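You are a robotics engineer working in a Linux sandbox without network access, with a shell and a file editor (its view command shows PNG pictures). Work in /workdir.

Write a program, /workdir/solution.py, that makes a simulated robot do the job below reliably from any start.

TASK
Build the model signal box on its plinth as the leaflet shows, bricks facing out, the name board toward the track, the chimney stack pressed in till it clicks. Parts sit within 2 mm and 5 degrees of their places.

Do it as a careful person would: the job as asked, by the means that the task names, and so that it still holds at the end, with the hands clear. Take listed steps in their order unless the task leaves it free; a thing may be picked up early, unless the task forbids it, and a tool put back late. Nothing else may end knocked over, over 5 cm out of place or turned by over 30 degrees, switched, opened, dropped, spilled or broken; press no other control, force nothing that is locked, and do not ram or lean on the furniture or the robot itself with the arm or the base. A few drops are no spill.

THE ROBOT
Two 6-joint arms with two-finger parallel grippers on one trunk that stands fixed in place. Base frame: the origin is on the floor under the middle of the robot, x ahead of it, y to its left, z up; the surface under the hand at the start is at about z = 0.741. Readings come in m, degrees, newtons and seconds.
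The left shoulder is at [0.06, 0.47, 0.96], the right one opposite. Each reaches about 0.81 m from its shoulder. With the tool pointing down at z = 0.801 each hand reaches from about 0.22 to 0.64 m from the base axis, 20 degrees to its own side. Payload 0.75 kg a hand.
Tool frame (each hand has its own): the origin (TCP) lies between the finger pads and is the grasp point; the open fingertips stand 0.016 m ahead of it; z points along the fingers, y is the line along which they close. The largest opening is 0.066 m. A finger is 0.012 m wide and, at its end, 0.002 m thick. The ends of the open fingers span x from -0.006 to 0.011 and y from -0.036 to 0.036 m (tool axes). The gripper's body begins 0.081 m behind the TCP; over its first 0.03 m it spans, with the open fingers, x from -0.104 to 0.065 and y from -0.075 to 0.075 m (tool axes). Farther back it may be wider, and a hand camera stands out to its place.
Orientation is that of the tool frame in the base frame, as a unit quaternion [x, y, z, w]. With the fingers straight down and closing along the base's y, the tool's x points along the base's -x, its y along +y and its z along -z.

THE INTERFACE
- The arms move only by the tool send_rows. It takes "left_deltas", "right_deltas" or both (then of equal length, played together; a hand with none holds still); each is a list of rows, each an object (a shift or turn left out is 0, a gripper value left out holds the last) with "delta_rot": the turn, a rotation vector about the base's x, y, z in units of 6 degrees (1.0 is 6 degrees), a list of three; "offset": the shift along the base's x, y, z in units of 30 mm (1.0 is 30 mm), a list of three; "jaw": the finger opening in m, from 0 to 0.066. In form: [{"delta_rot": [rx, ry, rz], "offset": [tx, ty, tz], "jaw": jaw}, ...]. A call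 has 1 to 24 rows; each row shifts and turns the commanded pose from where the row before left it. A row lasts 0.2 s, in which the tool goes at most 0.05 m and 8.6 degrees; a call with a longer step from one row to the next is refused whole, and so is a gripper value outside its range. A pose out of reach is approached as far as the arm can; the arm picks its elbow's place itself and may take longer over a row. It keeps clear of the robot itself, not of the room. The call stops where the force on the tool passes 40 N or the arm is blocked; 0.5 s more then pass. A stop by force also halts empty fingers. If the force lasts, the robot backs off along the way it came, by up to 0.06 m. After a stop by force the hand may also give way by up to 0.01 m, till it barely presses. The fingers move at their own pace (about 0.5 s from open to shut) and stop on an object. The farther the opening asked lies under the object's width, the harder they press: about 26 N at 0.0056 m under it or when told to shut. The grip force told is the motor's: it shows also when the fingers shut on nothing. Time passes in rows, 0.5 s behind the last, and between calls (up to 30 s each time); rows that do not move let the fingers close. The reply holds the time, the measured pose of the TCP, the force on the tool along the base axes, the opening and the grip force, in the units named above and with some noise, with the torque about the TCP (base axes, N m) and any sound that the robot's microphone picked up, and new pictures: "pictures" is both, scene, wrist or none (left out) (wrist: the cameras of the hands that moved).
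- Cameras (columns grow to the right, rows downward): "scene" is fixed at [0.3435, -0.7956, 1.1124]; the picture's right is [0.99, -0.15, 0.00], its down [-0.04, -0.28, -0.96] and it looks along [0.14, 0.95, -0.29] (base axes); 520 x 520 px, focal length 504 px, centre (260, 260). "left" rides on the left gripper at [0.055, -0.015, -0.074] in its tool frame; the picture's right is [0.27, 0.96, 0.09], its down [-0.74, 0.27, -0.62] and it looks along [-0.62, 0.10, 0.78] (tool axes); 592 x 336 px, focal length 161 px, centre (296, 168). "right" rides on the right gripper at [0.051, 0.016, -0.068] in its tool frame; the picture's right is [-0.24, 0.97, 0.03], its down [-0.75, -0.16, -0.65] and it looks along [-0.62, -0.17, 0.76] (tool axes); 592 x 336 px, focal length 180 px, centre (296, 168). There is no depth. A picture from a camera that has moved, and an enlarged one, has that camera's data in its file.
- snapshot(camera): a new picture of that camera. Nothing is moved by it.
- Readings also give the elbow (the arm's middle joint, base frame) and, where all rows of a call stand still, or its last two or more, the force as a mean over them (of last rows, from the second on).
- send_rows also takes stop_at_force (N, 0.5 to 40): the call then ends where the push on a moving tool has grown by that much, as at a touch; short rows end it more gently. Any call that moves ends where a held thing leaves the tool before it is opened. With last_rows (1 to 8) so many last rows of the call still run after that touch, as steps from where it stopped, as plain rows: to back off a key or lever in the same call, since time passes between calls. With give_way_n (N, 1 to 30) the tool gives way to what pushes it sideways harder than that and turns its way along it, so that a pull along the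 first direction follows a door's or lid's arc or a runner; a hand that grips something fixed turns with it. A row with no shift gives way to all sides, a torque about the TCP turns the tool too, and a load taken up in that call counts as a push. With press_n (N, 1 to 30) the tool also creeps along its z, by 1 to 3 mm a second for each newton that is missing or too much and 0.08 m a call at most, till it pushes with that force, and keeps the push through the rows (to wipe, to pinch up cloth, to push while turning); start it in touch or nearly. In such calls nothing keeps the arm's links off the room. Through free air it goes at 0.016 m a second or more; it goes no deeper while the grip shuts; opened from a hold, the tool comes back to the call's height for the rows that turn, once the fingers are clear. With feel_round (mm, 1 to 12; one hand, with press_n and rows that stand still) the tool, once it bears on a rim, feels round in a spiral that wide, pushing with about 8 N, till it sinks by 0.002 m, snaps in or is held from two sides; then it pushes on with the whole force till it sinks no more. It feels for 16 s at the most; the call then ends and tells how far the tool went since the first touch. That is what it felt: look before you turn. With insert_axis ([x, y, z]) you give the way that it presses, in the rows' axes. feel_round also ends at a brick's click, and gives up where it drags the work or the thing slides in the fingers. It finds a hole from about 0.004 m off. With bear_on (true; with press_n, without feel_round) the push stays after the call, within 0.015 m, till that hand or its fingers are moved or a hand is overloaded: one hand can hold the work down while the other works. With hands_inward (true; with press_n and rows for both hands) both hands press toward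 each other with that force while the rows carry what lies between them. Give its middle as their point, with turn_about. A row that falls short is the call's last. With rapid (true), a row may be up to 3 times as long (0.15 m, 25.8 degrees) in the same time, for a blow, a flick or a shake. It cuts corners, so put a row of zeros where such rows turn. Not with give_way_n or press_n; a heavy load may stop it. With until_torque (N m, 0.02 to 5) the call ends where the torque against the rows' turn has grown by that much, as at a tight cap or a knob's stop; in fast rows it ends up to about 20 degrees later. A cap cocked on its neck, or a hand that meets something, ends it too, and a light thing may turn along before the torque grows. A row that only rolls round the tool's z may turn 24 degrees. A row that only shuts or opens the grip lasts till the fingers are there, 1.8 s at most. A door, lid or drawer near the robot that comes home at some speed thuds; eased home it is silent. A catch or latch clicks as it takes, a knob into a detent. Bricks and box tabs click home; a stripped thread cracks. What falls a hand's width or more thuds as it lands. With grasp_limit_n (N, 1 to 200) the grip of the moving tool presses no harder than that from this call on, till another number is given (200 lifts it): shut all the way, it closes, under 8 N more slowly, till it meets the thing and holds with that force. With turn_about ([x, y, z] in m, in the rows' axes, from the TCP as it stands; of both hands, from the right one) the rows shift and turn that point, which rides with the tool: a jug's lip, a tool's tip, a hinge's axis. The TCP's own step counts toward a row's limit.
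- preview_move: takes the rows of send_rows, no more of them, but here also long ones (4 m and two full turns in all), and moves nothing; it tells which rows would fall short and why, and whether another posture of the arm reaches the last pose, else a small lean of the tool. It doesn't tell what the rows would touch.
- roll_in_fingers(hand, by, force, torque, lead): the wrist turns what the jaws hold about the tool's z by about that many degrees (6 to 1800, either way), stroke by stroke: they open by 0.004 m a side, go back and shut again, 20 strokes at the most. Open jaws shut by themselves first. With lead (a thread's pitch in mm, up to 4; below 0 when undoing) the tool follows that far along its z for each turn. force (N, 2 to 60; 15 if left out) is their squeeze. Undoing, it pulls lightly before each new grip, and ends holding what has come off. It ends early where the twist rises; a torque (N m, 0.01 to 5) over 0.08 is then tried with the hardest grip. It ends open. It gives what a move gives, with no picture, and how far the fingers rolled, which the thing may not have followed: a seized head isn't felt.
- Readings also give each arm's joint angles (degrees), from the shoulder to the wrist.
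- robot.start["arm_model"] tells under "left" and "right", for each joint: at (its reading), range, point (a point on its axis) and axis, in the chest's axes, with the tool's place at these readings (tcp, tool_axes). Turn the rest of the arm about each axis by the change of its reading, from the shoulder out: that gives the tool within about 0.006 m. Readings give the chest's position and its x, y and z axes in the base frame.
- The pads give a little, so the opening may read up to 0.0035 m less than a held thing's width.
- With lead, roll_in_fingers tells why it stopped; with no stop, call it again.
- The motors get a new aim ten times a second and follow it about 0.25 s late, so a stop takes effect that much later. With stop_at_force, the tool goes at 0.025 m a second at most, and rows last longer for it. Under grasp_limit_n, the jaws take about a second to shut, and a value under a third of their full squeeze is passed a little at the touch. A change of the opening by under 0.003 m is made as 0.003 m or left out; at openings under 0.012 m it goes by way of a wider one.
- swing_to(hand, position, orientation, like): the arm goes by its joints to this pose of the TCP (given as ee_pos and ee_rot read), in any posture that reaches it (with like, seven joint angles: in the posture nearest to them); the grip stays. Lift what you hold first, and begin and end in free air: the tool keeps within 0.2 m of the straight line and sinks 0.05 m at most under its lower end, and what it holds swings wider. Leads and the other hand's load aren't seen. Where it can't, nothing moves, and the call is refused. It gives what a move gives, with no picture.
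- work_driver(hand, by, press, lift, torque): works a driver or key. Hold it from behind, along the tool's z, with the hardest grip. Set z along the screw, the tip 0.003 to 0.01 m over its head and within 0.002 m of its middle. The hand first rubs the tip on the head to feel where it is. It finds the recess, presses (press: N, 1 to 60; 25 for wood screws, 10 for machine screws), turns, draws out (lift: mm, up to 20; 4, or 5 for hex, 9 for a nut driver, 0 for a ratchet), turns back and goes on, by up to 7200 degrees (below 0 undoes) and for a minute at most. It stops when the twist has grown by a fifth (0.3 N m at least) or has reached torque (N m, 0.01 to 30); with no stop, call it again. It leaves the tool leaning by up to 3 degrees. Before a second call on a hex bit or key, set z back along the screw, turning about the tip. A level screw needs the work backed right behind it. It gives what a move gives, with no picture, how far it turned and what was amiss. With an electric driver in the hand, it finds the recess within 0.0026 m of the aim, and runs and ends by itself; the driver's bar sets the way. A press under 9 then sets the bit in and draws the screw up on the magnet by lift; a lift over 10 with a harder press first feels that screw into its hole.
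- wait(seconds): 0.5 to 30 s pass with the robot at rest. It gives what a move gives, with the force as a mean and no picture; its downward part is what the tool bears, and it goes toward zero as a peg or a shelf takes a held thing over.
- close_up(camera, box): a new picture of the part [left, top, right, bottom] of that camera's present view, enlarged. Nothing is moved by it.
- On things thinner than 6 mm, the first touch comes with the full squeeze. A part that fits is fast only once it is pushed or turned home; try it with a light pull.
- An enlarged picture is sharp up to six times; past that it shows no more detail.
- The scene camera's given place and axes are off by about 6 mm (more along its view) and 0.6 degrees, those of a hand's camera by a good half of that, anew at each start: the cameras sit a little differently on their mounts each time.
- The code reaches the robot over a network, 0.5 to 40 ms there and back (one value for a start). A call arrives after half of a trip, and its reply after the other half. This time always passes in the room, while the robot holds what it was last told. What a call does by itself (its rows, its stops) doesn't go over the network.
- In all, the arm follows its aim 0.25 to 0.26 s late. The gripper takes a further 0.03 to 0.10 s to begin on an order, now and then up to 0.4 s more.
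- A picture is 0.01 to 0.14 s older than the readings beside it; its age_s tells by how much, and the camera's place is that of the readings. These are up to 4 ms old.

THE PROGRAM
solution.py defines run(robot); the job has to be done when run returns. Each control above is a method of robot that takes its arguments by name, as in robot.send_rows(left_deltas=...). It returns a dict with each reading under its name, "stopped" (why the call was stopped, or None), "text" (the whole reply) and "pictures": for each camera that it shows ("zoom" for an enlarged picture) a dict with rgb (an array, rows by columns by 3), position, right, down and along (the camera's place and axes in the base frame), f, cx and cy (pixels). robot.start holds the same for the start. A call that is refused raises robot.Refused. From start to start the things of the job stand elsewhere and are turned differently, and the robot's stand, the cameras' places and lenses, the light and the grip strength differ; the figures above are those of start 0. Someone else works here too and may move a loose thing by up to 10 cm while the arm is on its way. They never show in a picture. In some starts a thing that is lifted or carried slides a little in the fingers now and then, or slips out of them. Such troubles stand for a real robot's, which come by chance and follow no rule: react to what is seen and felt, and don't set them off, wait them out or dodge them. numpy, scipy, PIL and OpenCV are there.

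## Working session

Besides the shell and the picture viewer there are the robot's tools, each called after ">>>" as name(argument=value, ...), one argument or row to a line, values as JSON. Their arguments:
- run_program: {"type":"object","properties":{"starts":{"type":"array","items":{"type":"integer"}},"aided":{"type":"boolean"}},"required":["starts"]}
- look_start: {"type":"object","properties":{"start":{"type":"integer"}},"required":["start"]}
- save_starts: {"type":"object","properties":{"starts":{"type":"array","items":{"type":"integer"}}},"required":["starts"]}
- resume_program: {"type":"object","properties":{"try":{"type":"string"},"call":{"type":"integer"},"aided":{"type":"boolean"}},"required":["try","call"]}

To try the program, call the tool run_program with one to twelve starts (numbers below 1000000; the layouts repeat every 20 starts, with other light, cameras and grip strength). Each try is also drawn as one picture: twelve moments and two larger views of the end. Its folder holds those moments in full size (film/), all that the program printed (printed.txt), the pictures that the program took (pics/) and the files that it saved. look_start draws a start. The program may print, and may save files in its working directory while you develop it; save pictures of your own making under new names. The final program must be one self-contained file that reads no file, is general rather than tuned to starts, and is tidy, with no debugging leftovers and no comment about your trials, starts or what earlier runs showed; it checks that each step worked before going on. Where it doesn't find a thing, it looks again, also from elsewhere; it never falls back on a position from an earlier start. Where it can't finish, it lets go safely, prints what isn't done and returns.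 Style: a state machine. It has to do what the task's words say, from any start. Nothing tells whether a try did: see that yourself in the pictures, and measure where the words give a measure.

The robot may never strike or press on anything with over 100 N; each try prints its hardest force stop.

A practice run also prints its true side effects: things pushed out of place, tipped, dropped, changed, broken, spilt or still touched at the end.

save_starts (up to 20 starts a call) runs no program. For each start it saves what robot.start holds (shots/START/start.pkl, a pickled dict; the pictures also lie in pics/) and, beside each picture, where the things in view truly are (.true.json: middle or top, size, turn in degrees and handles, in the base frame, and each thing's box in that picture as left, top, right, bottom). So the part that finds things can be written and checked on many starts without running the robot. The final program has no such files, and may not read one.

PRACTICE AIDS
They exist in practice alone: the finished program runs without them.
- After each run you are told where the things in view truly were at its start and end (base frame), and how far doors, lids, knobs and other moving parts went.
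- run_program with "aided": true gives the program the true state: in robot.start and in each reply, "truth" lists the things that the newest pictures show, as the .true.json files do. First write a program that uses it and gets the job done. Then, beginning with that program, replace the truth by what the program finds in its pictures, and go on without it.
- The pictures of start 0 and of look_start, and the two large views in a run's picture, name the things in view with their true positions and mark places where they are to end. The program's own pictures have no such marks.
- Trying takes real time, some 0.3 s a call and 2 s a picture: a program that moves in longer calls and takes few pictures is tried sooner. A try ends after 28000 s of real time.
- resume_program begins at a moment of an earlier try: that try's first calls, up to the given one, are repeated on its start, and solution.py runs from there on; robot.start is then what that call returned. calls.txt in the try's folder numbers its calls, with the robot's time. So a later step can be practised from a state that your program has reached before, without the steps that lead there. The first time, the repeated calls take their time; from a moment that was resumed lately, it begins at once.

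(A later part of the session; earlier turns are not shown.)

```bash
cd /workdir && cat src/40_arm.py src/50_site.py
```

```text
# ---------------------------------------------------------------------------------------------
# The gripper, in the tool's axes, with the origin between the ends of the fingers
# ---------------------------------------------------------------------------------------------

WIDE_OPEN = 66.0


def finger_shape(side):
    def slab(outline, thickest):
        return Solid([(x, side * y, z) for x, z in outline
                      for y in (-0.102 * z, min(1.75 - 0.437 * z, thickest))], 'finger')

    ring = np.arange(16) * np.pi / 8
    return Shape([slab([(-4.95, 0), (4.95, 0), (15.55, -53), (-24.1, -53)], 25),
                  slab([(-24.1, -53), (15, -53), (15, -72), (-31, -72)], 24.5),
                  slab(zip(12.1 + 12.2 * np.cos(ring), -67.1 + 12.2 * np.sin(ring)), 24),
                  slab([(-23, -72), (17, -72), (17, -90), (-23, -90)], 27)], spacing=4)


FINGERS = {side: finger_shape(side) for side in (1, -1)}
CAMERA_OUTLINE = ((27, -100), (53, -82), (67, -96), (53, -110))
BRACKET_OUTLINE = ((-42, -155), (-42, -138), (-108, -110), (-126, -140), (-85, -160))
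HAND = Shape([box((-23, 22), 77, (-121, -90), 'finger'), box((-42, 18), 25, (-230, -112), 'finger'),
              Solid([(x, y, z) for x, z in CAMERA_OUTLINE for y in (-28, 28)], 'finger'),
              Solid([(x, y, z) for x, z in BRACKET_OUTLINE for y in (-22, 22)], 'finger')], spacing=9)
FINGER_POINTS = np.array([(x, y, z) for z in (0, -2, -5, -8, -12, -16, -21, -27, -34, -42, -53, -65, -78)
                          for x in np.linspace(-5 + 0.36 * z, 5 - (0.2 if z > -55 else 0.3) * z, 4)
                          for y in (-0.1 * z, min(1.75 - 0.44 * z, 26))])
HAND_POINTS = np.concatenate([HAND.points[:260], *HAND.lumps])


def finger_points(opening):
    """Points on both fingers; for an array of openings, one set for each."""
    one = FINGER_POINTS + np.multiply.outer(opening, Y / 2)[..., None, :]
    return np.concatenate([one, one * (1, -1, 1)], -2)


def fingers_at(tool, opening):
    return [Body(shape, tool @ shift(Y * side * opening / 2)) for side, shape in FINGERS.items()]


# ---------------------------------------------------------------------------------------------
# The arms
# ---------------------------------------------------------------------------------------------

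UPPER_ARM, FOREARM, WRIST_TO_TCP, CRANK = 305.85, 300.0, 199.7, np.radians(11.23)
TCP_TO_TIPS = shift((3.5, 0, 16))
TOOL_AXES = np.array([[0, 0, 1], [0, 1, 0], [-1, 0, 0.0]])
DOWN = pose(np.diag([-1.0, 1, -1]))
JOINT_LOW, JOINT_HIGH = np.radians([[-120, -60, 30, -110, 12, -170], [120, 66, 165, 110, 120, 170]])
SAG = np.radians([0, 0.17, 0.08, 0.8, 0.2, 0])             # of each joint, for a newton metre of load
PLAY = np.radians([0.15, 0.85, 0.3, 0.2, 0.15, 0.2])       # by how much friction holds a joint back
SMALLEST_STEP = np.radians([0.03, 0.04, 0.06, 0.08, 0.08, 0.15])


class Trouble(Exception):
    """A step did not come out as it should have."""


class Blocked(Trouble):
    """An arm was stopped on its way."""


def spin(axis, angles):
    """Rotation matrices about a coordinate axis."""
    R = np.zeros(np.shape(angles) + (3, 3))
    a, b = (axis + 1) % 3, (axis + 2) % 3
    R[..., axis, axis] = 1
    R[..., a, a] = R[..., b, b] = np.cos(angles)
    R[..., b, a], R[..., a, b] = np.sin(angles), -np.sin(angles)
    return R


def camera_pose(picture):
    axes = np.array([picture['right'], picture['down'], picture['along']]).T
    return pose(Rotation.from_matrix(axes).as_matrix(), np.array(picture['position']) * 1000)


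class Arm:
    """One arm. `errors` tells how its readings are off: for each joint an offset, a sag under the
    arm's weight and two terms that go round with it; last, a shift and turn of the fingers.
    `bias` is what pictures add to that for the place where the hand now is."""

    ERROR_SPREADS = np.array([[0.05] * 6, [0, 0.005, 0.005, 0.015, 0.015, 0], [0.004] * 6, [0.004] * 6,
                              [0.7, 0.5, 1.2, 0.004, 0.004, 0.004]])

    def __init__(self, robot, name):
        self.robot, self.name = robot, name
        self.side = 1 if name == 'left' else -1
        self.shoulder = np.array([60.0, 470 * self.side, 960])
        self.errors, self.bias = np.zeros_like(self.ERROR_SPREADS), STILL
        self._take(robot.start)
        self.command = self.forward(self.q - SAG * self.loads(self.q))
        picture = robot.start['pictures'][name]
        self.mount = inv(self.reading @ TCP_TO_TIPS) @ camera_pose(picture)
        self.f, self.size = picture['f'], np.array(picture['rgb'].shape[1::-1])
        self.gaze = unit((0, -0.28 * self.size[1], self.f))
        self.home = np.radians([-10 * self.side, -28, 95, 0, 80, 0])

    # Kinematics; all of it takes arrays of postures or poses as well.

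    def _links(self, q):
        waist = spin(2, q[..., 0])
        elbow = self.shoulder + (waist @ spin(1, q[..., 1] + CRANK))[..., 2] * UPPER_ARM
        forearm = waist @ spin(1, q[..., 1] + q[..., 2] - np.pi / 2) @ spin(0, q[..., 3])
        hand = forearm @ spin(1, q[..., 4]) @ spin(0, q[..., 5]) @ TOOL_AXES
        return waist, elbow, forearm, elbow + forearm[..., 0] * FOREARM, hand

    def forward(self, q):
        *_, wrist, hand = self._links(q)
        T = np.zeros(q.shape[:-1] + (4, 4))
        T[..., :3, :3], T[..., :3, 3], T[..., 3, 3] = hand, wrist + hand[..., 2] * WRIST_TO_TCP, 1
        return T

    def inverse(self, T):
        x, y, z = np.moveaxis(T[..., :3, 3] - T[..., :3, 2] * WRIST_TO_TCP - self.shoulder, -1, 0)
        far = np.clip(np.sqrt(x * x + y * y + z * z), 10, UPPER_ARM + FOREARM - 4)
        waist = np.arctan2(y, x)
        upper = np.arctan2(np.hypot(x, y), z) - np.arccos((UPPER_ARM ** 2 + far ** 2 - FOREARM ** 2) / (2 * UPPER_ARM * far))
        bend = np.arccos((far ** 2 - UPPER_ARM ** 2 - FOREARM ** 2) / (2 * UPPER_ARM * FOREARM))
        M = spin(1, np.pi / 2 - upper - bend) @ spin(2, -waist) @ T[..., :3, :3] @ TOOL_AXES.T
        return np.stack([waist, upper - CRANK, bend + CRANK, np.arctan2(M[..., 1, 0], -M[..., 2, 0]),
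                         np.arccos(np.clip(M[..., 0, 0], -1, 1)), np.arctan2(M[..., 0, 1], M[..., 0, 2])], -1)

    def loads(self, q):
        """Roughly the torques that the arm's weight puts on its joints, in newton metres."""
        waist, elbow, forearm, wrist, hand = self._links(q)
        weights = ((self.shoulder / 3 + elbow / 1.5, 7.8), (0.35 * elbow + 0.65 * wrist, 6.9),
                   (wrist + 95 * hand[..., 2], 7.4))
        hinges = ((self.shoulder, waist[..., 1], 0), (elbow, waist[..., 1], 1), (wrist, forearm[..., 0], 2),
                  (wrist, forearm[..., 1], 2))
        torques = np.zeros(q.shape)
        for joint, (point, axis, first) in enumerate(hinges, 1):
            lever = sum((centre - point) * newtons for centre, newtons in weights[first:]) / 1000
            torques[..., joint] = lever[..., 0] * axis[..., 1] - lever[..., 1] * axis[..., 0]
        return torques

    def _misreading(self, q):
        offset, sag, sine, cosine, _ = self.errors
        return offset + sag * self.loads(q) + sine * np.sin(q) + cosine * np.cos(q)

    def tool_at(self, q):
        return self.bias @ self.forward(q + self._misreading(q)) @ TCP_TO_TIPS @ untwist(self.errors[-1])

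    def camera_at(self, q):
        return self.tool_at(q) @ self.mount

    def posture(self, tool):
        """The joint readings at which the fingers truly are at this pose."""
        true = self.inverse(inv(self.bias) @ tool @ inv(TCP_TO_TIPS @ untwist(self.errors[-1])))
        return true - self._misreading(true - self._misreading(true))

    def leeway(self, tool):
        """By how many degrees the joints stay inside their working ranges at this pose."""
        q = self.posture(tool)
        return np.degrees(np.minimum(q - JOINT_LOW, JOINT_HIGH - q).min(-1))

    @property
    def tool(self):
        return self.tool_at(self.q)

    def beads(self, q):
        """The centres and radii of balls that cover the arm."""
        _, elbow, _, wrist, _ = self._links(q)
        links = np.r_[np.linspace(self.shoulder, elbow, 8), np.linspace(elbow, wrist, 8)]
        hand = apply(self.tool_at(q), np.r_[HAND_POINTS[::3], finger_points(self.opening)[::5]])
        return np.r_[links, hand], np.repeat([55, 12], [len(links), len(hand)])

    def clearance(self, other, postures):
        """How near the arm comes to the other one in these postures."""
        theirs, their_radii = other.beads(other.q)
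        return min((cdist(own, theirs) - radii[:, None] - their_radii).min() for own, radii in map(self.beads, postures))

    def sight_pose(self, target, orientation, distance):
        """The pose with that orientation from which the camera sees the target clear of the fingers."""
        tool = orientation.copy()
        tool[..., :3, 3] = target - tool[..., :3, :3] @ apply(self.mount, distance * self.gaze)
        return tool

    # Motion

    def _take(self, reply):
        self.reply = reply
        self.reading = pose(Rotation.from_quat(reply[self.name + '_ee_rot']).as_matrix(),
                            np.array(reply[self.name + '_ee_pos']) * 1000)
        self.q = self.inverse(self.reading)
        self.opening = reply[self.name + '_grip_width'] * 1000
        self.lift = reply[self.name + '_ft_force'][2]

    def _send(self, rows, **options):
        self._take(self.robot.send_rows(**{self.name + '_deltas': rows}, **options))
        if self.reply['stopped']:
            self.command = self.reading
            raise Blocked(f"the {self.name} arm stopped: {self.reply['stopped']}")

    @property
    def aim(self):
        """The posture that the motors are told to take."""
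        return self.inverse(self.command)

    def drive(self, postures):
        """Gives the motors these postures as their aims, one for each row."""
        for first in range(0, len(postures), 24):
            rows = []
            for T in self.forward(np.array(postures[first:first + 24])):
                rows.append({'offset': ((T[:3, 3] - self.command[:3, 3]) / 30).tolist(),
                             'delta_rot': (np.degrees(rotvec(T[:3, :3] @ self.command[:3, :3].T)) / 6).tolist()})
                self.command = T
            self._send(rows)

    def ramp(self, start, end, pace=30.0):
        """Postures from one to another, with the tool going about `pace` from each to the next."""
        fine = self.forward(np.linspace(start, end, 21))
        rows = max(max(apart(a, b) / pace, angle(a, b) / (pace / 4)) for a, b in zip(fine, fine[1:])) * 20
        return list(np.linspace(start, end, int(rows) + 2)[1:])

    def follow(self, tools, pace=30.0, rest=1, learn=0.0):
        """Moves through these poses and rests at the last. The aims lead the joints by their sag and
        friction; in free air, a share of the error that is left is learnt for the next move."""
        q, aims = self.q, [self.aim]
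        for goal in map(self.posture, tools):
            lead = PLAY * np.clip((goal - q) / SMALLEST_STEP, -1, 1)
            first, last = (posture + lead - SAG * self.loads(posture) for posture in (q, goal))
            aims += self.ramp(aims[-1], first) + self.ramp(first, last, pace)
            q = goal
        self.drive(aims[1:] + aims[-1:] * rest)
        self.command = self.forward(aims[-1] - learn * np.clip(q - self.q, -0.03, 0.03))

    def grip(self, opening, force=200):
        self._send([{'jaw': float(np.clip(opening, 0, WIDE_OPEN)) / 1000}], grasp_limit_n=force)


# ---------------------------------------------------------------------------------------------
# What is known of the work place
# ---------------------------------------------------------------------------------------------

class Relief:
    """A map of how high things stand, with a margin round each."""

    CELL, HALF = 1.0, 800

    def __init__(self, site, bodies):
        self.back = inv(site.T)
        x, y = np.meshgrid(*[np.arange(-self.HALF, self.HALF, dtype=np.float32)] * 2, sparse=True)
        low, high = site.board.shape.low, site.board.shape.high
        behind = np.clip((y - high[1] - 55) * 1.7, 0, 300)
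        beside = np.clip((abs(x) - high[0] - 70) * 1.5, 0, 70)
        self.heights = np.maximum(behind, beside).astype(np.float32) + np.float32(low[2])
        for body in bodies:
            for corners in body.shape.lumps:
                self._stamp(apply(self.back @ body.T, corners))
        self._widened = {}

    def _stamp(self, corners):
        low = np.clip(np.floor(corners.min(0)[:2]).astype(int), -self.HALF, self.HALF - 1)
        high = np.clip(np.ceil(corners.max(0)[:2]).astype(int), -self.HALF, self.HALF - 1) + 1
        x, y = np.meshgrid(np.arange(low[0], high[0]), np.arange(low[1], high[1]))
        planes = ConvexHull(corners).equations
        level = -(x[..., None] * planes[:, 0] + y[..., None] * planes[:, 1] + planes[:, 3] - 0.4)
        roofs = planes[:, 2] > -1e-3
        top = (level[..., roofs] / np.maximum(planes[roofs, 2], 1e-3)).min(-1)
        bottom = (level[..., ~roofs] / planes[~roofs, 2]).max(-1)
        cells = y + self.HALF, x + self.HALF
        self.heights[cells] = np.maximum(self.heights[cells], np.where(top > bottom, top, -np.inf))

    def headroom(self, points, margin):
        """How far each point is above the highest thing within the margin round it."""
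        if margin not in self._widened:
            disc = cv2.getStructuringElement(cv2.MORPH_ELLIPSE, (2 * margin + 1,) * 2)
            self._widened[margin] = cv2.dilate(self.heights, disc)
        local = apply(self.back, points)
        cells = np.clip(local[..., :2].round().astype(int) + self.HALF, 0, 2 * self.HALF - 1)
        return local[..., 2] - self._widened[margin][cells[..., 1], cells[..., 0]]


class Site:
    """The board's pose, the kit's scale, the plinth, and the parts that have been found."""

    def __init__(self):
        self.parts = {}
        self.built = []
        self.place(shift((400, 0, 750)) @ turn(Z, -90), 0.96)

    def place(self, T, scale):
        self.T, self.scale = T, scale
        self.shapes = {name: full_size(name).scaled(scale) for name in (*GROUNDS, *PARTS)}
        self.table, self.board, self.plinth = (Body(self.shapes[name], T) for name in ('table', 'board', 'plinth'))

    @property
    def building(self):
        return [self.plinth, *(self.parts[name] for name in self.built)]

    @property
    def landmarks(self):
        """The pieces of the building that show best."""
        return [self.plinth, *(self.parts[name] for name in ('floor', 'cabin', 'roof') if name in self.built)]

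    @property
    def ground_floor(self):
        """The corners of a box round the piers, the lower ones first."""
        corners = [(BOX_X + x, BOX_Y + y, z) for z in (0, 66) for x in (-60, 60) for y in (-32, 32)]
        return apply(self.plinth.T, np.multiply(corners, self.scale))

    def seat(self, name):
        """Where a part belongs, going by where the part that holds it is."""
        part = PARTS[name]
        parent = self.parts[part.parent].T if part.parent in self.built else (
            self.seat(part.parent) if part.parent in PARTS else self.plinth.T)
        return parent @ pose(part.seat[:3, :3], part.seat[:3, 3] * self.scale)

    def bodies(self, but=None):
        return [self.board, self.plinth, *(body for name, body in self.parts.items() if name != but)]

    def relief(self, but=None):
        return Relief(self, self.bodies(but))


class Cameras:
    """Takes enlarged pictures, and finds from the plinth exactly where they were taken."""

    def __init__(self, robot, site, arms):
        self.robot, self.site, self.arms = robot, site, arms
        self.lenses = {name: (p['f'], np.array([p['cx'], p['cy']]), np.array(p['rgb'].shape[1::-1]))
                       for name, p in robot.start['pictures'].items()}
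        self.scene_pose = camera_pose(robot.start['pictures']['scene'])

    def pose_of(self, name):
        return self.scene_pose if name == 'scene' else self.arms[name].camera_at(self.arms[name].q)

    def window(self, name, centre, zoom, T=None):
        """A view of the part of the camera's picture round that pixel."""
        size = self.lenses[name][2]
        half = size / 2 / np.clip(zoom, 1, 6)
        centre = np.clip(centre, half, size - half)
        box_ = np.r_[centre - half, centre + half].round().astype(int).tolist()
        picture = self.robot.close_up(camera=name, box=box_)['pictures']['zoom']
        T = self.pose_of(name) if T is None else T
        blockers = []
        for arm in self.arms.values():
            if arm.name == name:
                blockers += fingers_at(T @ inv(arm.mount), arm.opening)
            elif name == 'scene':
                blockers += [Body(HAND, arm.tool), *fingers_at(arm.tool, arm.opening)]
        centre = np.array([picture['cx'], picture['cy']]) - 0.5
        view = View(name, np.asarray(picture['rgb']), picture['f'], centre, T, blockers)
        self.prepare(view)
        return view

    def prepare(self, view):
        view.mask([])
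        view.balance([self.site.table, self.site.board, self.site.plinth])

    def whole(self, name):
        return self.window(name, self.lenses[name][1], 1)

    def close_on(self, name, points, T=None):
        """A view that just holds these points."""
        f, centre, size = self.lenses[name]
        q = apply(inv(self.pose_of(name) if T is None else T), points)
        pixels = np.clip(q[:, :2] / np.maximum(q[:, 2:], 1) * f + centre, 0, size)
        low, high = pixels.min(0), pixels.max(0)
        return self.window(name, (low + high) / 2, (size / (high - low + 10)).min(), T)

    def move_views(self, views, motion):
        """Corrects the views' poses so that the world seems to make that motion."""
        for view in views:
            view.T = inv(motion) @ view.T
            view.blockers = [body.moved(inv(motion)) for body in view.blockers]

    def home_in(self, view, reach, twist_reach, depths=(0,)):
        """Roughly corrects a view whose picture of the plinth may be that far off and turned."""
        site = self.site
        middle, step = site.plinth.middle, max(reach / 20, 3)
        ray = unit(middle - view.eye)
        starts = [shift(ray * depth) @ about(middle, turn(ray, degrees))
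                  for degrees in range(-twist_reach, twist_reach + 1, 2) for depth in depths]
        found = scan([view], [site.board, site.plinth], starts, grid(facing(middle, ray), reach, step), 1.5 * step)
        self.move_views([view], found[0][1])
        self.prepare(view)

    def register(self, views, bodies, spread, reaches=(4, 3, 2), others=()):
        """Corrects views taken from one place by the edges of bodies whose poses are known."""
        starts = nudges(self.site.T, 8) if spread[0] > 5 else [STILL]
        fit = best_fit(starts, views, bodies, others, views[0].T, np.repeat(spread, 3), reaches)
        self.move_views(views, fit.motion)
        return fit


class Calibration:
    """Estimates the plinth's pose, the kit's scale and the arms' errors from sightings of the plinth."""

    UNMODELLED = np.diag(np.r_[[0.3] * 3, [0.002] * 3] ** 2)

    def __init__(self, site, arms):
        self.site, self.arms = site, list(arms)
        self.start, self.start_scale = site.T, site.scale
        self.spreads = np.concatenate([[20, 20, 10, 0.03, 0.04], *[Arm.ERROR_SPREADS.ravel()] * len(self.arms)])
        self.x = np.zeros(len(self.spreads))
        self.sightings = {arm: [] for arm in self.arms}

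    def add(self, arm, camera, information):
        seen = inv(self.site.T) @ camera
        seen[:3, 3] /= self.site.scale
        whiten = inv(np.linalg.cholesky(4 * inv(information) + self.UNMODELLED))
        self.sightings[arm].append((arm.q, seen, whiten))
        for _ in range(2):
            misfit = self._misfit(self.x)
            slopes = np.array([self._misfit(self.x + d) - misfit for d in np.eye(len(self.x)) * 1e-3]).T * 1e3
            weights = np.ones(len(misfit))
            for _ in range(6):
                normal = slopes.T * weights @ slopes + np.eye(len(self.x))
                change = -np.linalg.solve(normal, slopes.T @ (weights * misfit) + self.x)
                left = np.square(misfit + slopes @ change).reshape(-1, 6).mean(1)
                weights = np.repeat(1 / (1 + left / 4), 6)
            self.x += change
        self.site.place(*self._unpack(self.x))

    def _unpack(self, x):
        values = x * self.spreads
        for arm, errors in zip(self.arms, values[5:].reshape(len(self.arms), -1, 6)):
            arm.errors = errors
        return self.start @ pose(rot(Z * values[3]), values[:3]), self.start_scale + values[4]

    def _misfit(self, x):
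        T, scale = self._unpack(x)
        misfits = []
        for arm, sightings in self.sightings.items():
            if sightings:
                q, seen, whiten = (np.array(c) for c in zip(*sightings))
                seen[:, :3, 3] *= scale
                off = inv(arm.camera_at(q)) @ T @ seen
                misfits += list(np.einsum('nij,nj->ni', whiten, np.c_[off[:, :3, 3], rotvec(off[:, :3, :3])]))
        return np.concatenate(misfits)
```

```bash
cd /workdir && cat src/60_plan.py src/70_rig.py
```

```text
# ---------------------------------------------------------------------------------------------
# Planning how to move a part
# ---------------------------------------------------------------------------------------------

@functools.cache
def resting_turns(name):
    """The orientations in which a part rests on a level top, the upright one first."""
    shape = full_size(name)
    planes, centre = ConvexHull(shape.corners).equations, shape.points.mean(0)
    turns = [STILL]
    for side in PARTS[name].rests:
        near = planes[planes[:, :3] @ unit(side) > 0.85]
        under = near[np.argmax((near[:, :3] @ centre + near[:, 3]) / (near[:, :3] @ unit(side)))]
        turns.append(pose(Rotation.align_vectors(-Z, under[:3] + 1e-6 * Y)[0].as_matrix()))
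    return turns


def entry_pose(part, scale, corner, height=0.0):
    """A part's pose, in its seat's axes, with one corner of its foot dipped to that height above
    the seat's rim, a little inside the seat's own corner."""
    sides = np.array([*corner, 0])
    tilt = rot(np.radians([-corner[1] * part.tilt[1], corner[0] * part.tilt[0], 0]))
    tilt = rot(Z * (np.radians(part.skew * corner[0] * corner[1]) - np.arctan2(tilt[1, 0], tilt[0, 0]))) @ tilt
    offset = Z * (part.depth * scale + height) + X * part.slant * max(height - 4, 0) - sides * (*part.inset, 0)
    return shift(offset) @ about(sides * (*part.foot, 0) * scale, tilt)


@dataclasses.dataclass
class Plan:
    """One carry of a part: to its seat or else to a stopover, from where that can be done."""

    cost: float
    arm: Arm
    width: float
    pick: np.ndarray     # the tool's pose as it takes the part
    opening: float       # of the fingers as they come down round the part
    stopover: np.ndarray = None


@dataclasses.dataclass
class Way:
    """How a part goes into its seat."""

    fold: np.ndarray     # which of its like turns it takes there
    corner: tuple        # the corner that goes in first
    shortfall: float     # how far above its seat it is let go


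class Planner:
    """Finds the arm and the grasp with which a part can be both picked up and put down."""

    GAPS = ((12, 0.0), (7, 0.4), (4, 1.5))   # room beside each open finger, and what it costs
    CANTS = (0, 6, -6, 12, -12, 18, -18, 26, -26)
    RELEASE = 5.0                            # by how much the fingers open to let go

    def __init__(self, site, arms, name):
        self.site, self.arms, self.name, self.part = site, list(arms), name, PARTS[name]
        self.shape = site.shapes[name]
        self.relief = site.relief(but=name)
        self.grasps, self.widths, self.costs = (np.array(c) for c in zip(*self._grasps()))

    def seatings(self):
        """For each arm, what it costs to seat the part with each grasp."""
        return {arm: self.costs + np.min([costs for costs, *_ in self._seating(arm, self.grasps, self.widths)], 0)
                for arm in self.arms}

    def _grasps(self):
        scale = self.site.scale
        for kind, (axis, width, places) in enumerate(self.part.grips):
            inner = finger_points(width * scale + 2.4)
            for (rank, place), bite, sign, degrees in itertools.product(
                    enumerate(places), (6, 4, 2), (1, -1), np.arange(0, 360, 7.5)):
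                along = rot(axis * np.radians(degrees)) @ (X if axis[2] else -Z)
                grasp = pose(np.array([np.cross(sign * axis, along), sign * axis, along]).T,
                             np.multiply(place, scale) + bite * along)
                tips = np.abs(grasp[:3, 3] - self.shape.middle) - (self.shape.high - self.shape.low) / 2
                if tips[axis == 0].max() < -1.5 and self.shape.distance(apply(grasp, inner)).min() > 0:
                    yield grasp, width * scale, 0.1 * rank + 0.15 * (6 - bite) + 1.5 * (kind and self.part.folds == 1)

    @staticmethod
    def strain(arm, tools):
        """What it costs the arm to work at these poses; infinite where it can't."""
        lean = np.degrees(np.arccos(np.clip(-tools[..., 2, 2], -1, 1)))
        cost = np.full(lean.shape, np.inf)
        near = lean < 78
        leeway = np.minimum(arm.leeway(tools[near]), arm.leeway(shift(Z * 50) @ tools[near]) + 4)
        cost[near] = np.where(leeway > 0, (lean[near] / 40) ** 2 + 3 * np.exp(-leeway.clip(0) / 10), np.inf)
        return cost

    def crowding(self, tools, openings):
        """What it costs to come down to these poses; infinite where the gripper would hit something."""
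        hand, fingers = apply(tools, HAND_POINTS), apply(tools, finger_points(openings))
        cost = np.zeros(len(tools))
        for points, margin, height, price in ((hand, 8, 6, np.inf), (hand, 16, 20, 1), (fingers, 1, 0, np.inf),
                                              (fingers, 3, 0, 1.5), (fingers, 8, 0, 0.5)):
            cost[self.relief.headroom(points, margin).min(-1) < height] += price
        return cost

    def _canted(self, T, k, cant, openings):
        """The grasps with the tool leaning sideways, raised clear of the ground, and whether both
        fingers then still meet the part."""
        tools = T @ self.grasps[k] @ turn(X, cant)
        if not cant:
            return tools, np.ones(len(k), bool)
        tips = apply(tools, finger_points(openings)[:, np.tile(FINGER_POINTS[:, 2] == 0, 2)])
        tools[:, 2, 3] += np.clip(0.3 - self.relief.headroom(tips, 1).min(1), 0, 12)
        meets = np.ones(len(k), bool)
        for side in (1, -1):
            pads = [(x, -side * inward, -2.5) for x in (-4, 0, 4) for inward in (1, 3, 6)]
            pads = apply(inv(T) @ tools, pads + np.multiply.outer(self.widths[k], side * Y / 2)[:, None])
            meets &= (self.shape.distance(pads.reshape(-1, 3)).reshape(-1, 9) < 0).any(1)
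        return tools, meets

    def picking(self, arm, T, before, cants=(0,)):
        """Adds to the costs of the grasps that of taking or leaving the part at a pose. Also gives,
        for each grasp, the tool's pose there and the opening of the fingers."""
        level = T @ self.grasps
        costs, tools, openings = np.full(len(level), np.inf), level.copy(), np.zeros(len(level))
        usable = np.flatnonzero(np.isfinite(before) & (np.abs(level[:, 2, 1]) < 0.6))
        for cant in cants:
            base = (before[usable] + self.strain(arm, level[usable] @ turn(X, cant))
                    + 3 * np.abs(level[usable, 2, 1]) + abs(cant) / 5)
            k, base = usable[base < costs[usable]], base[base < costs[usable]]
            for gap, price in self.GAPS if len(k) else ():
                opening = np.minimum(self.widths[k] + 2 * gap, WIDE_OPEN)
                canted, meets = self._canted(T, k, cant, opening)
                total = base + price + self.crowding(canted, opening)
                wins = meets & (total < costs[k])
                costs[k[wins]], tools[k[wins]], openings[k[wins]] = total[wins], canted[wins], opening[wins]
        return costs, tools, openings

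    def _seating(self, arm, grasps, widths):
        """For each fold and first corner, the costs and shortfalls of going in with these grasps."""
        seat, part = self.site.seat(self.name), self.part
        shortfalls = np.linspace(0, part.early, 4)
        for fold in (turn(Z, 360 * k / part.folds) for k in range(part.folds)):
            home = seat @ fold @ grasps
            strain = self.strain(arm, home)
            k = np.flatnonzero(np.isfinite(strain))
            ends = np.zeros((len(shortfalls), len(grasps)))
            for end, short in zip(ends, shortfalls):
                end[k] = self.crowding(shift(Z * short) @ home[k], widths[k] + self.RELEASE) + short / part.early
            for corner in part.corners:
                tools = seat @ entry_pose(part, self.site.scale, corner) @ fold @ grasps[k]
                costs = strain / 2 + ends.min(0)
                costs[k] += (self.strain(arm, tools) + self.crowding(tools, widths[k])) / 2
                yield costs, fold, corner, shortfalls[ends.argmin(0)]

    def ways(self, arm, grasp, width):
        """The ways in which the part can be seated from the grasp that it is in, the best first."""
        found = sorted(self._seating(arm, grasp[None], np.array([width])), key=lambda way: way[0][0])
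        return [Way(fold, corner, shortfalls[0]) for costs, fold, corner, shortfalls in found
                if costs[0] < found[0][0][0] + 1 and fold is found[0][1]]

    def direct(self, T, cants=(0,)):
        plans = []
        for arm, seating in self.seatings.items():
            costs, tools, openings = self.picking(arm, T, seating, cants)
            i = costs.argmin()
            if np.isfinite(costs[i]):
                plans.append(Plan(costs[i], arm, self.widths[i], tools[i], openings[i]))
        return min(plans, key=lambda plan: plan.cost, default=None)

    def _free_poses(self):
        """Poses in which the part could be left on the bare board."""
        board, poses = self.site.board.shape, []
        spots = [apply(self.site.T, (x, y, 0)) for x in np.arange(board.low[0] + 30, board.high[0] - 20, 40)
                 for y in np.arange(board.low[1] + 22, board.high[1] - 15, 32)]
        for rest, yaw in itertools.product(resting_turns(self.name), range(0, 360, 30)):
            T = turn(Z, yaw) @ rest @ shift(-self.shape.middle)
            T = shift(-Z * apply(T, self.shape.corners)[:, 2].min()) @ T
            shadow = apply(T, np.r_[self.shape.corners, self.shape.points[:40]]) * (1, 1, 0)
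            for spot in spots:
                if self.relief.headroom(spot + shadow, 16).min() > -1 and self.relief.headroom(spot + shadow, 1).max() < 1:
                    poses.append(shift(spot) @ T)
        return np.array(poses)

    def relay(self, T):
        """The best carry to a place from which the part can be seated with another grasp."""
        poses = self._free_poses()
        picks = {arm: self.picking(arm, T, self.costs, self.CANTS) for arm in self.arms}

        def hope(arm, costs):
            k = np.flatnonzero(np.isfinite(costs))
            k = k[np.argsort(costs[k])]
            k = k[np.unique(self.grasps[k, :3, :3].round(3) + 0.0, axis=0, return_index=True)[1]]
            tools = poses[:, None] @ self.grasps[k]
            strain = np.where(np.abs(tools[..., 2, 1]) < 0.6, self.strain(arm, tools), np.inf)
            return (strain + costs[k]).min(1, initial=np.inf)

        hopes = (np.min([hope(arm, picks[arm][0]) for arm in self.arms], 0)
                 + np.min([hope(arm, self.seatings[arm]) for arm in self.arms], 0))
        best = None
        for k in np.argsort(hopes)[:300]:
            if hopes[k] >= (best.cost - 0.3 if best else np.inf):
                break
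            if onward := self.direct(poses[k]):
                for arm, (before, tools, openings) in picks.items():
                    costs = self.picking(arm, poses[k], before)[0] + onward.cost
                    i = costs.argmin()
                    if costs[i] < (best.cost if best else np.inf):
                        best = Plan(costs[i], arm, self.widths[i], tools[i], openings[i], poses[k])
        return best

    def plan(self, T):
        direct = self.direct(T)
        if direct and direct.cost < 6:
            return direct
        relay = self.relay(T)
        return relay if relay and (not direct or relay.cost + 3 < direct.cost) else direct


# ---------------------------------------------------------------------------------------------
# Moving about and looking
# ---------------------------------------------------------------------------------------------

OUTLOOKS = np.array([turn(X, sideways) @ turn(Y, forward) @ turn(Z, roll) @ DOWN for roll in range(0, 360, 20)
                     for sideways in range(-45, 46, 15) for forward in range(-75, 46, 15)])


@dataclasses.dataclass
class Load:
    """A part in the fingers."""

    arm: Arm
    name: str
    shape: Shape
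    width: float
    grip: np.ndarray    # its pose in the tool's axes

    @property
    def body(self):
        return Body(self.shape, self.arm.tool @ self.grip)

    @property
    def held(self):
        return self.arm.opening > min(self.width / 2, 5)

    def tool_for(self, T):
        return T @ inv(self.grip)


class Rig:
    """Both arms and the cameras."""

    LOOSE_HEIGHT = 62    # no loose part stands higher than this
    NEAREST = 110        # the hands stay this far ahead of the robot's middle

    def __init__(self, robot, site):
        self.site = site
        self.arms = {name: Arm(robot, name) for name in ('left', 'right')}
        self.cameras = Cameras(robot, site, self.arms)
        self.calibration = None
        self.load = None
        self.watcher = None

    def bulk(self, arm):
        """Points on the gripper and on what it holds, in the tool's axes."""
        points = [HAND_POINTS, finger_points(arm.opening)]
        if self.load and self.load.arm is arm:
            points.append(apply(self.load.grip, np.r_[self.load.shape.corners, self.load.shape.points[:60]]))
        return np.concatenate(points)

    def other(self, arm):
        return self.arms['left' if arm.name == 'right' else 'right']

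    def travel(self, arm, tool):
        """Goes from one pose in free air to another, with the other arm out of the way."""
        if self.watcher:
            self.park(self.watcher)
            self.watcher = None
        self.park(self.other(arm))
        self._cross(arm, tool)

    def park(self, arm):
        if np.abs(arm.q - arm.home).max() > 0.15:
            self._cross(arm, arm.tool_at(arm.home))

    def _cross(self, arm, end):
        """Goes up, across and down."""
        arm.bias = STILL
        start, points, relief = arm.tool, self.bulk(arm), self.site.relief()
        near = apart(start, end) < 80 and angle(start, end) < 25
        lows = [apply(T, points)[:, 2].min() - self.site.T[2, 3] for T in (start, end)]
        for height in np.arange(min(lows) if near else self.LOOSE_HEIGHT + 30, 400, 20):
            up, down = (between(T, shift(Z * max(height - low, 0)) @ T, int(max(height - low, 0) / 40) + 1)
                        for T, low in zip((start, end), lows))
            swept = apply(arm.tool_at(np.linspace(arm.posture(up[-1]), arm.posture(down[-1]), 40)), points)
            if near and relief.headroom(swept, 8).min() > 10:
                break
            if relief.headroom(swept, 25).min() > 25 and swept[..., 2].min() > self.site.T[2, 3] + self.LOOSE_HEIGHT + 20:
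                break
        arm.follow([*up, up[-1], down[-1], *down[::-1], end])

    def room_at(self, arm, tool, relief):
        return arm.leeway(tool) > 1 and relief.headroom(apply(tool, self.bulk(arm)), 16).min() > 20

    def _vantages(self, arms, target, direction, distance):
        """Arms and poses from which the target can be seen from about that direction, the best first."""
        relief, options = self.site.relief(), []
        for arm, farther in itertools.product(arms, (0, 50, 110)):
            tools = arm.sight_pose(target, OUTLOOKS, distance + farther)
            tools = tools[arm.leeway(tools) > 4]
            off = np.arccos(np.clip(unit((tools @ arm.mount)[:, :3, 3] - target) @ unit(direction), -1, 1))
            costs = off + 0.08 * np.linalg.norm(arm.posture(tools) - arm.q, axis=1) + farther / 500
            options += zip(costs, itertools.repeat(arm), tools)
        for _, arm, tool in sorted(options, key=lambda option: option[0]):
            bulk = apply(tool, self.bulk(arm))
            if bulk[:, 2].min() > self.site.T[2, 3] + self.LOOSE_HEIGHT + 20 and bulk[:, 0].min() > self.NEAREST \
                    and self.room_at(arm, tool, relief):
                yield arm, tool

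    def look_at(self, points, direction, distance):
        """A view of these points from one of the hands."""
        for arm, tool in self._vantages(self.arms.values(), points.mean(0), direction, distance):
            self.travel(arm, tool)
            return self.cameras.close_on(arm.name, points)
        raise Trouble('no hand can get a look there')

    def post_watcher(self, worker, target):
        """Has the idle hand look at the work from the side, across the scene camera's line of sight."""
        across = unit(np.cross(Z, self.cameras.scene_pose[:3, 3] - target))
        direction = unit(-across * np.sign(across[0]) - self.site.T[:3, 1]) + 0.6 * Z
        for arm, tool in self._vantages([self.other(worker)], target, direction, 260):
            if arm.clearance(worker, np.linspace(arm.q, arm.posture(tool), 10)) > 55:
                self.watcher = arm
                trace('watcher', np.degrees(arm.posture(tool)), apply(inv(self.site.T), (tool @ arm.mount)[:3, 3]))
                return self._cross(arm, tool)

    # Calibration

    def calibrate(self):
        for arm in sorted(self.arms.values(), key=lambda arm: -arm.tool[2, 3]):
            self.park(arm)
        self._spot_plinth()
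        self.calibration = Calibration(self.site, self.arms.values())
        for arm in self.arms.values():
            self.travel(arm, shift(self.site.T[:3, 3] + (0, 230 * arm.side, 170)) @ DOWN)
            self._fit_fingers(arm)
            for orientation, distance in self._stations(arm, 12):
                self.travel(arm, arm.sight_pose(self.site.plinth.middle, orientation, distance))
                self.sight_plinth(arm)
            if len(self.calibration.sightings[arm]) < 6:
                raise Trouble(f'the {arm.name} camera does not find the plinth')
            self.park(arm)
        self._register_scene()

    def _spot_plinth(self):
        site = self.site
        view = self.cameras.whole('scene')
        for reach, step, yaws, heights in ((240, 12, range(-30, 31, 4), (0,)), (24, 4, range(-4, 5), (-16, 0, 16))):
            found = scan([view], [site.board, site.plinth], grid(site.T, 0, 1, yaws, heights), grid(site.T, reach, step), step)
            site.place(found[0][1] @ site.T, site.scale)
            self.cameras.prepare(view)
        T = Fit([view], [site.board, site.plinth], [], site.T, [20, 20, 20, 1, 1, 3]).motion @ site.T
        site.place(shift(T[:3, 3]) @ turn(Z, np.degrees(np.arctan2(T[1, 0], T[0, 0]))), site.scale)

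    def _fit_fingers(self, arm):
        """Finds how the hand's camera truly sits against the fingers."""
        view = self.cameras.window(arm.name, arm.size * (0.5, 0.37), 3)
        fingers, view.blockers = view.blockers, []
        view.mask([])
        rough = scan([view], fingers, [STILL], grid(view.T, 12, 1.5, lifts=np.arange(-10.5, 11, 1.5)), 1.5)[0][1]
        fit = Fit([view], [finger.moved(rough) for finger in fingers], [], view.T,
                  [3, 3, 3, 0.3, 0.3, 0.3], (8, 6, 4, 3, 2, 2))
        arm.mount = inv(fit.motion @ rough @ arm.tool) @ view.T
        trace('fingers', fit.share)

    def _stations(self, arm, count):
        """Orientations and distances, all different, from which the arm can look at the plinth."""
        dice, relief, stations = np.random.default_rng(0), self.site.relief(), []
        while len(stations) < count:
            heading, lean, roll, distance = dice.uniform((0, 0, 0, 190), (360, 55, 360, 300))
            orientation = turn(Z, heading) @ turn(X, lean) @ turn(Z, roll) @ DOWN
            tool = arm.sight_pose(self.site.plinth.middle, orientation, distance)
            if arm.leeway(tool) > 10 and relief.headroom(apply(tool, self.bulk(arm)), 25).min() > 60 \
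                    and tool[2, 3] > self.site.T[2, 3] + self.LOOSE_HEIGHT + 60:
                stations.append((arm.posture(tool)[5], orientation, distance))
        return [station[1:] for station in sorted(stations, key=lambda station: station[0])]

    def sight_plinth(self, arm):
        site, cameras = self.site, self.cameras
        known = len(self.calibration.sightings[arm])
        wide = cameras.whole(arm.name)
        if known < 4:
            cameras.home_in(wide, *((30, 4) if known else (60, 8, (-20, 0, 20))))
        cameras.register([wide], [site.plinth, site.board], (10, 2))
        close = cameras.close_on(arm.name, apply(site.T, site.plinth.shape.corners), wide.T)
        fit = cameras.register([wide, close], [site.plinth, site.board], (10, 2), (5, 4, 3, 2))
        trace('sight', fit.share, tw(inv(arm.camera_at(arm.q)) @ wide.T))
        if fit.share > 0.72:
            self.calibration.add(arm, wide.T, fit.information)

    def _register_scene(self):
        site, cameras = self.site, self.cameras
        wide = cameras.whole('scene')
        cameras.home_in(wide, 40, 2, (-25, 0, 25))
        cameras.register([wide], [site.plinth, site.board], (20, 2), (6, 4, 3, 2))
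        close = cameras.close_on('scene', apply(site.T, site.plinth.shape.corners), wide.T)
        fit = cameras.register([wide, close], [site.plinth, site.board], (20, 2))
        trace('scene', fit.share, tw(inv(cameras.scene_pose) @ wide.T))
        cameras.scene_pose = wide.T
```

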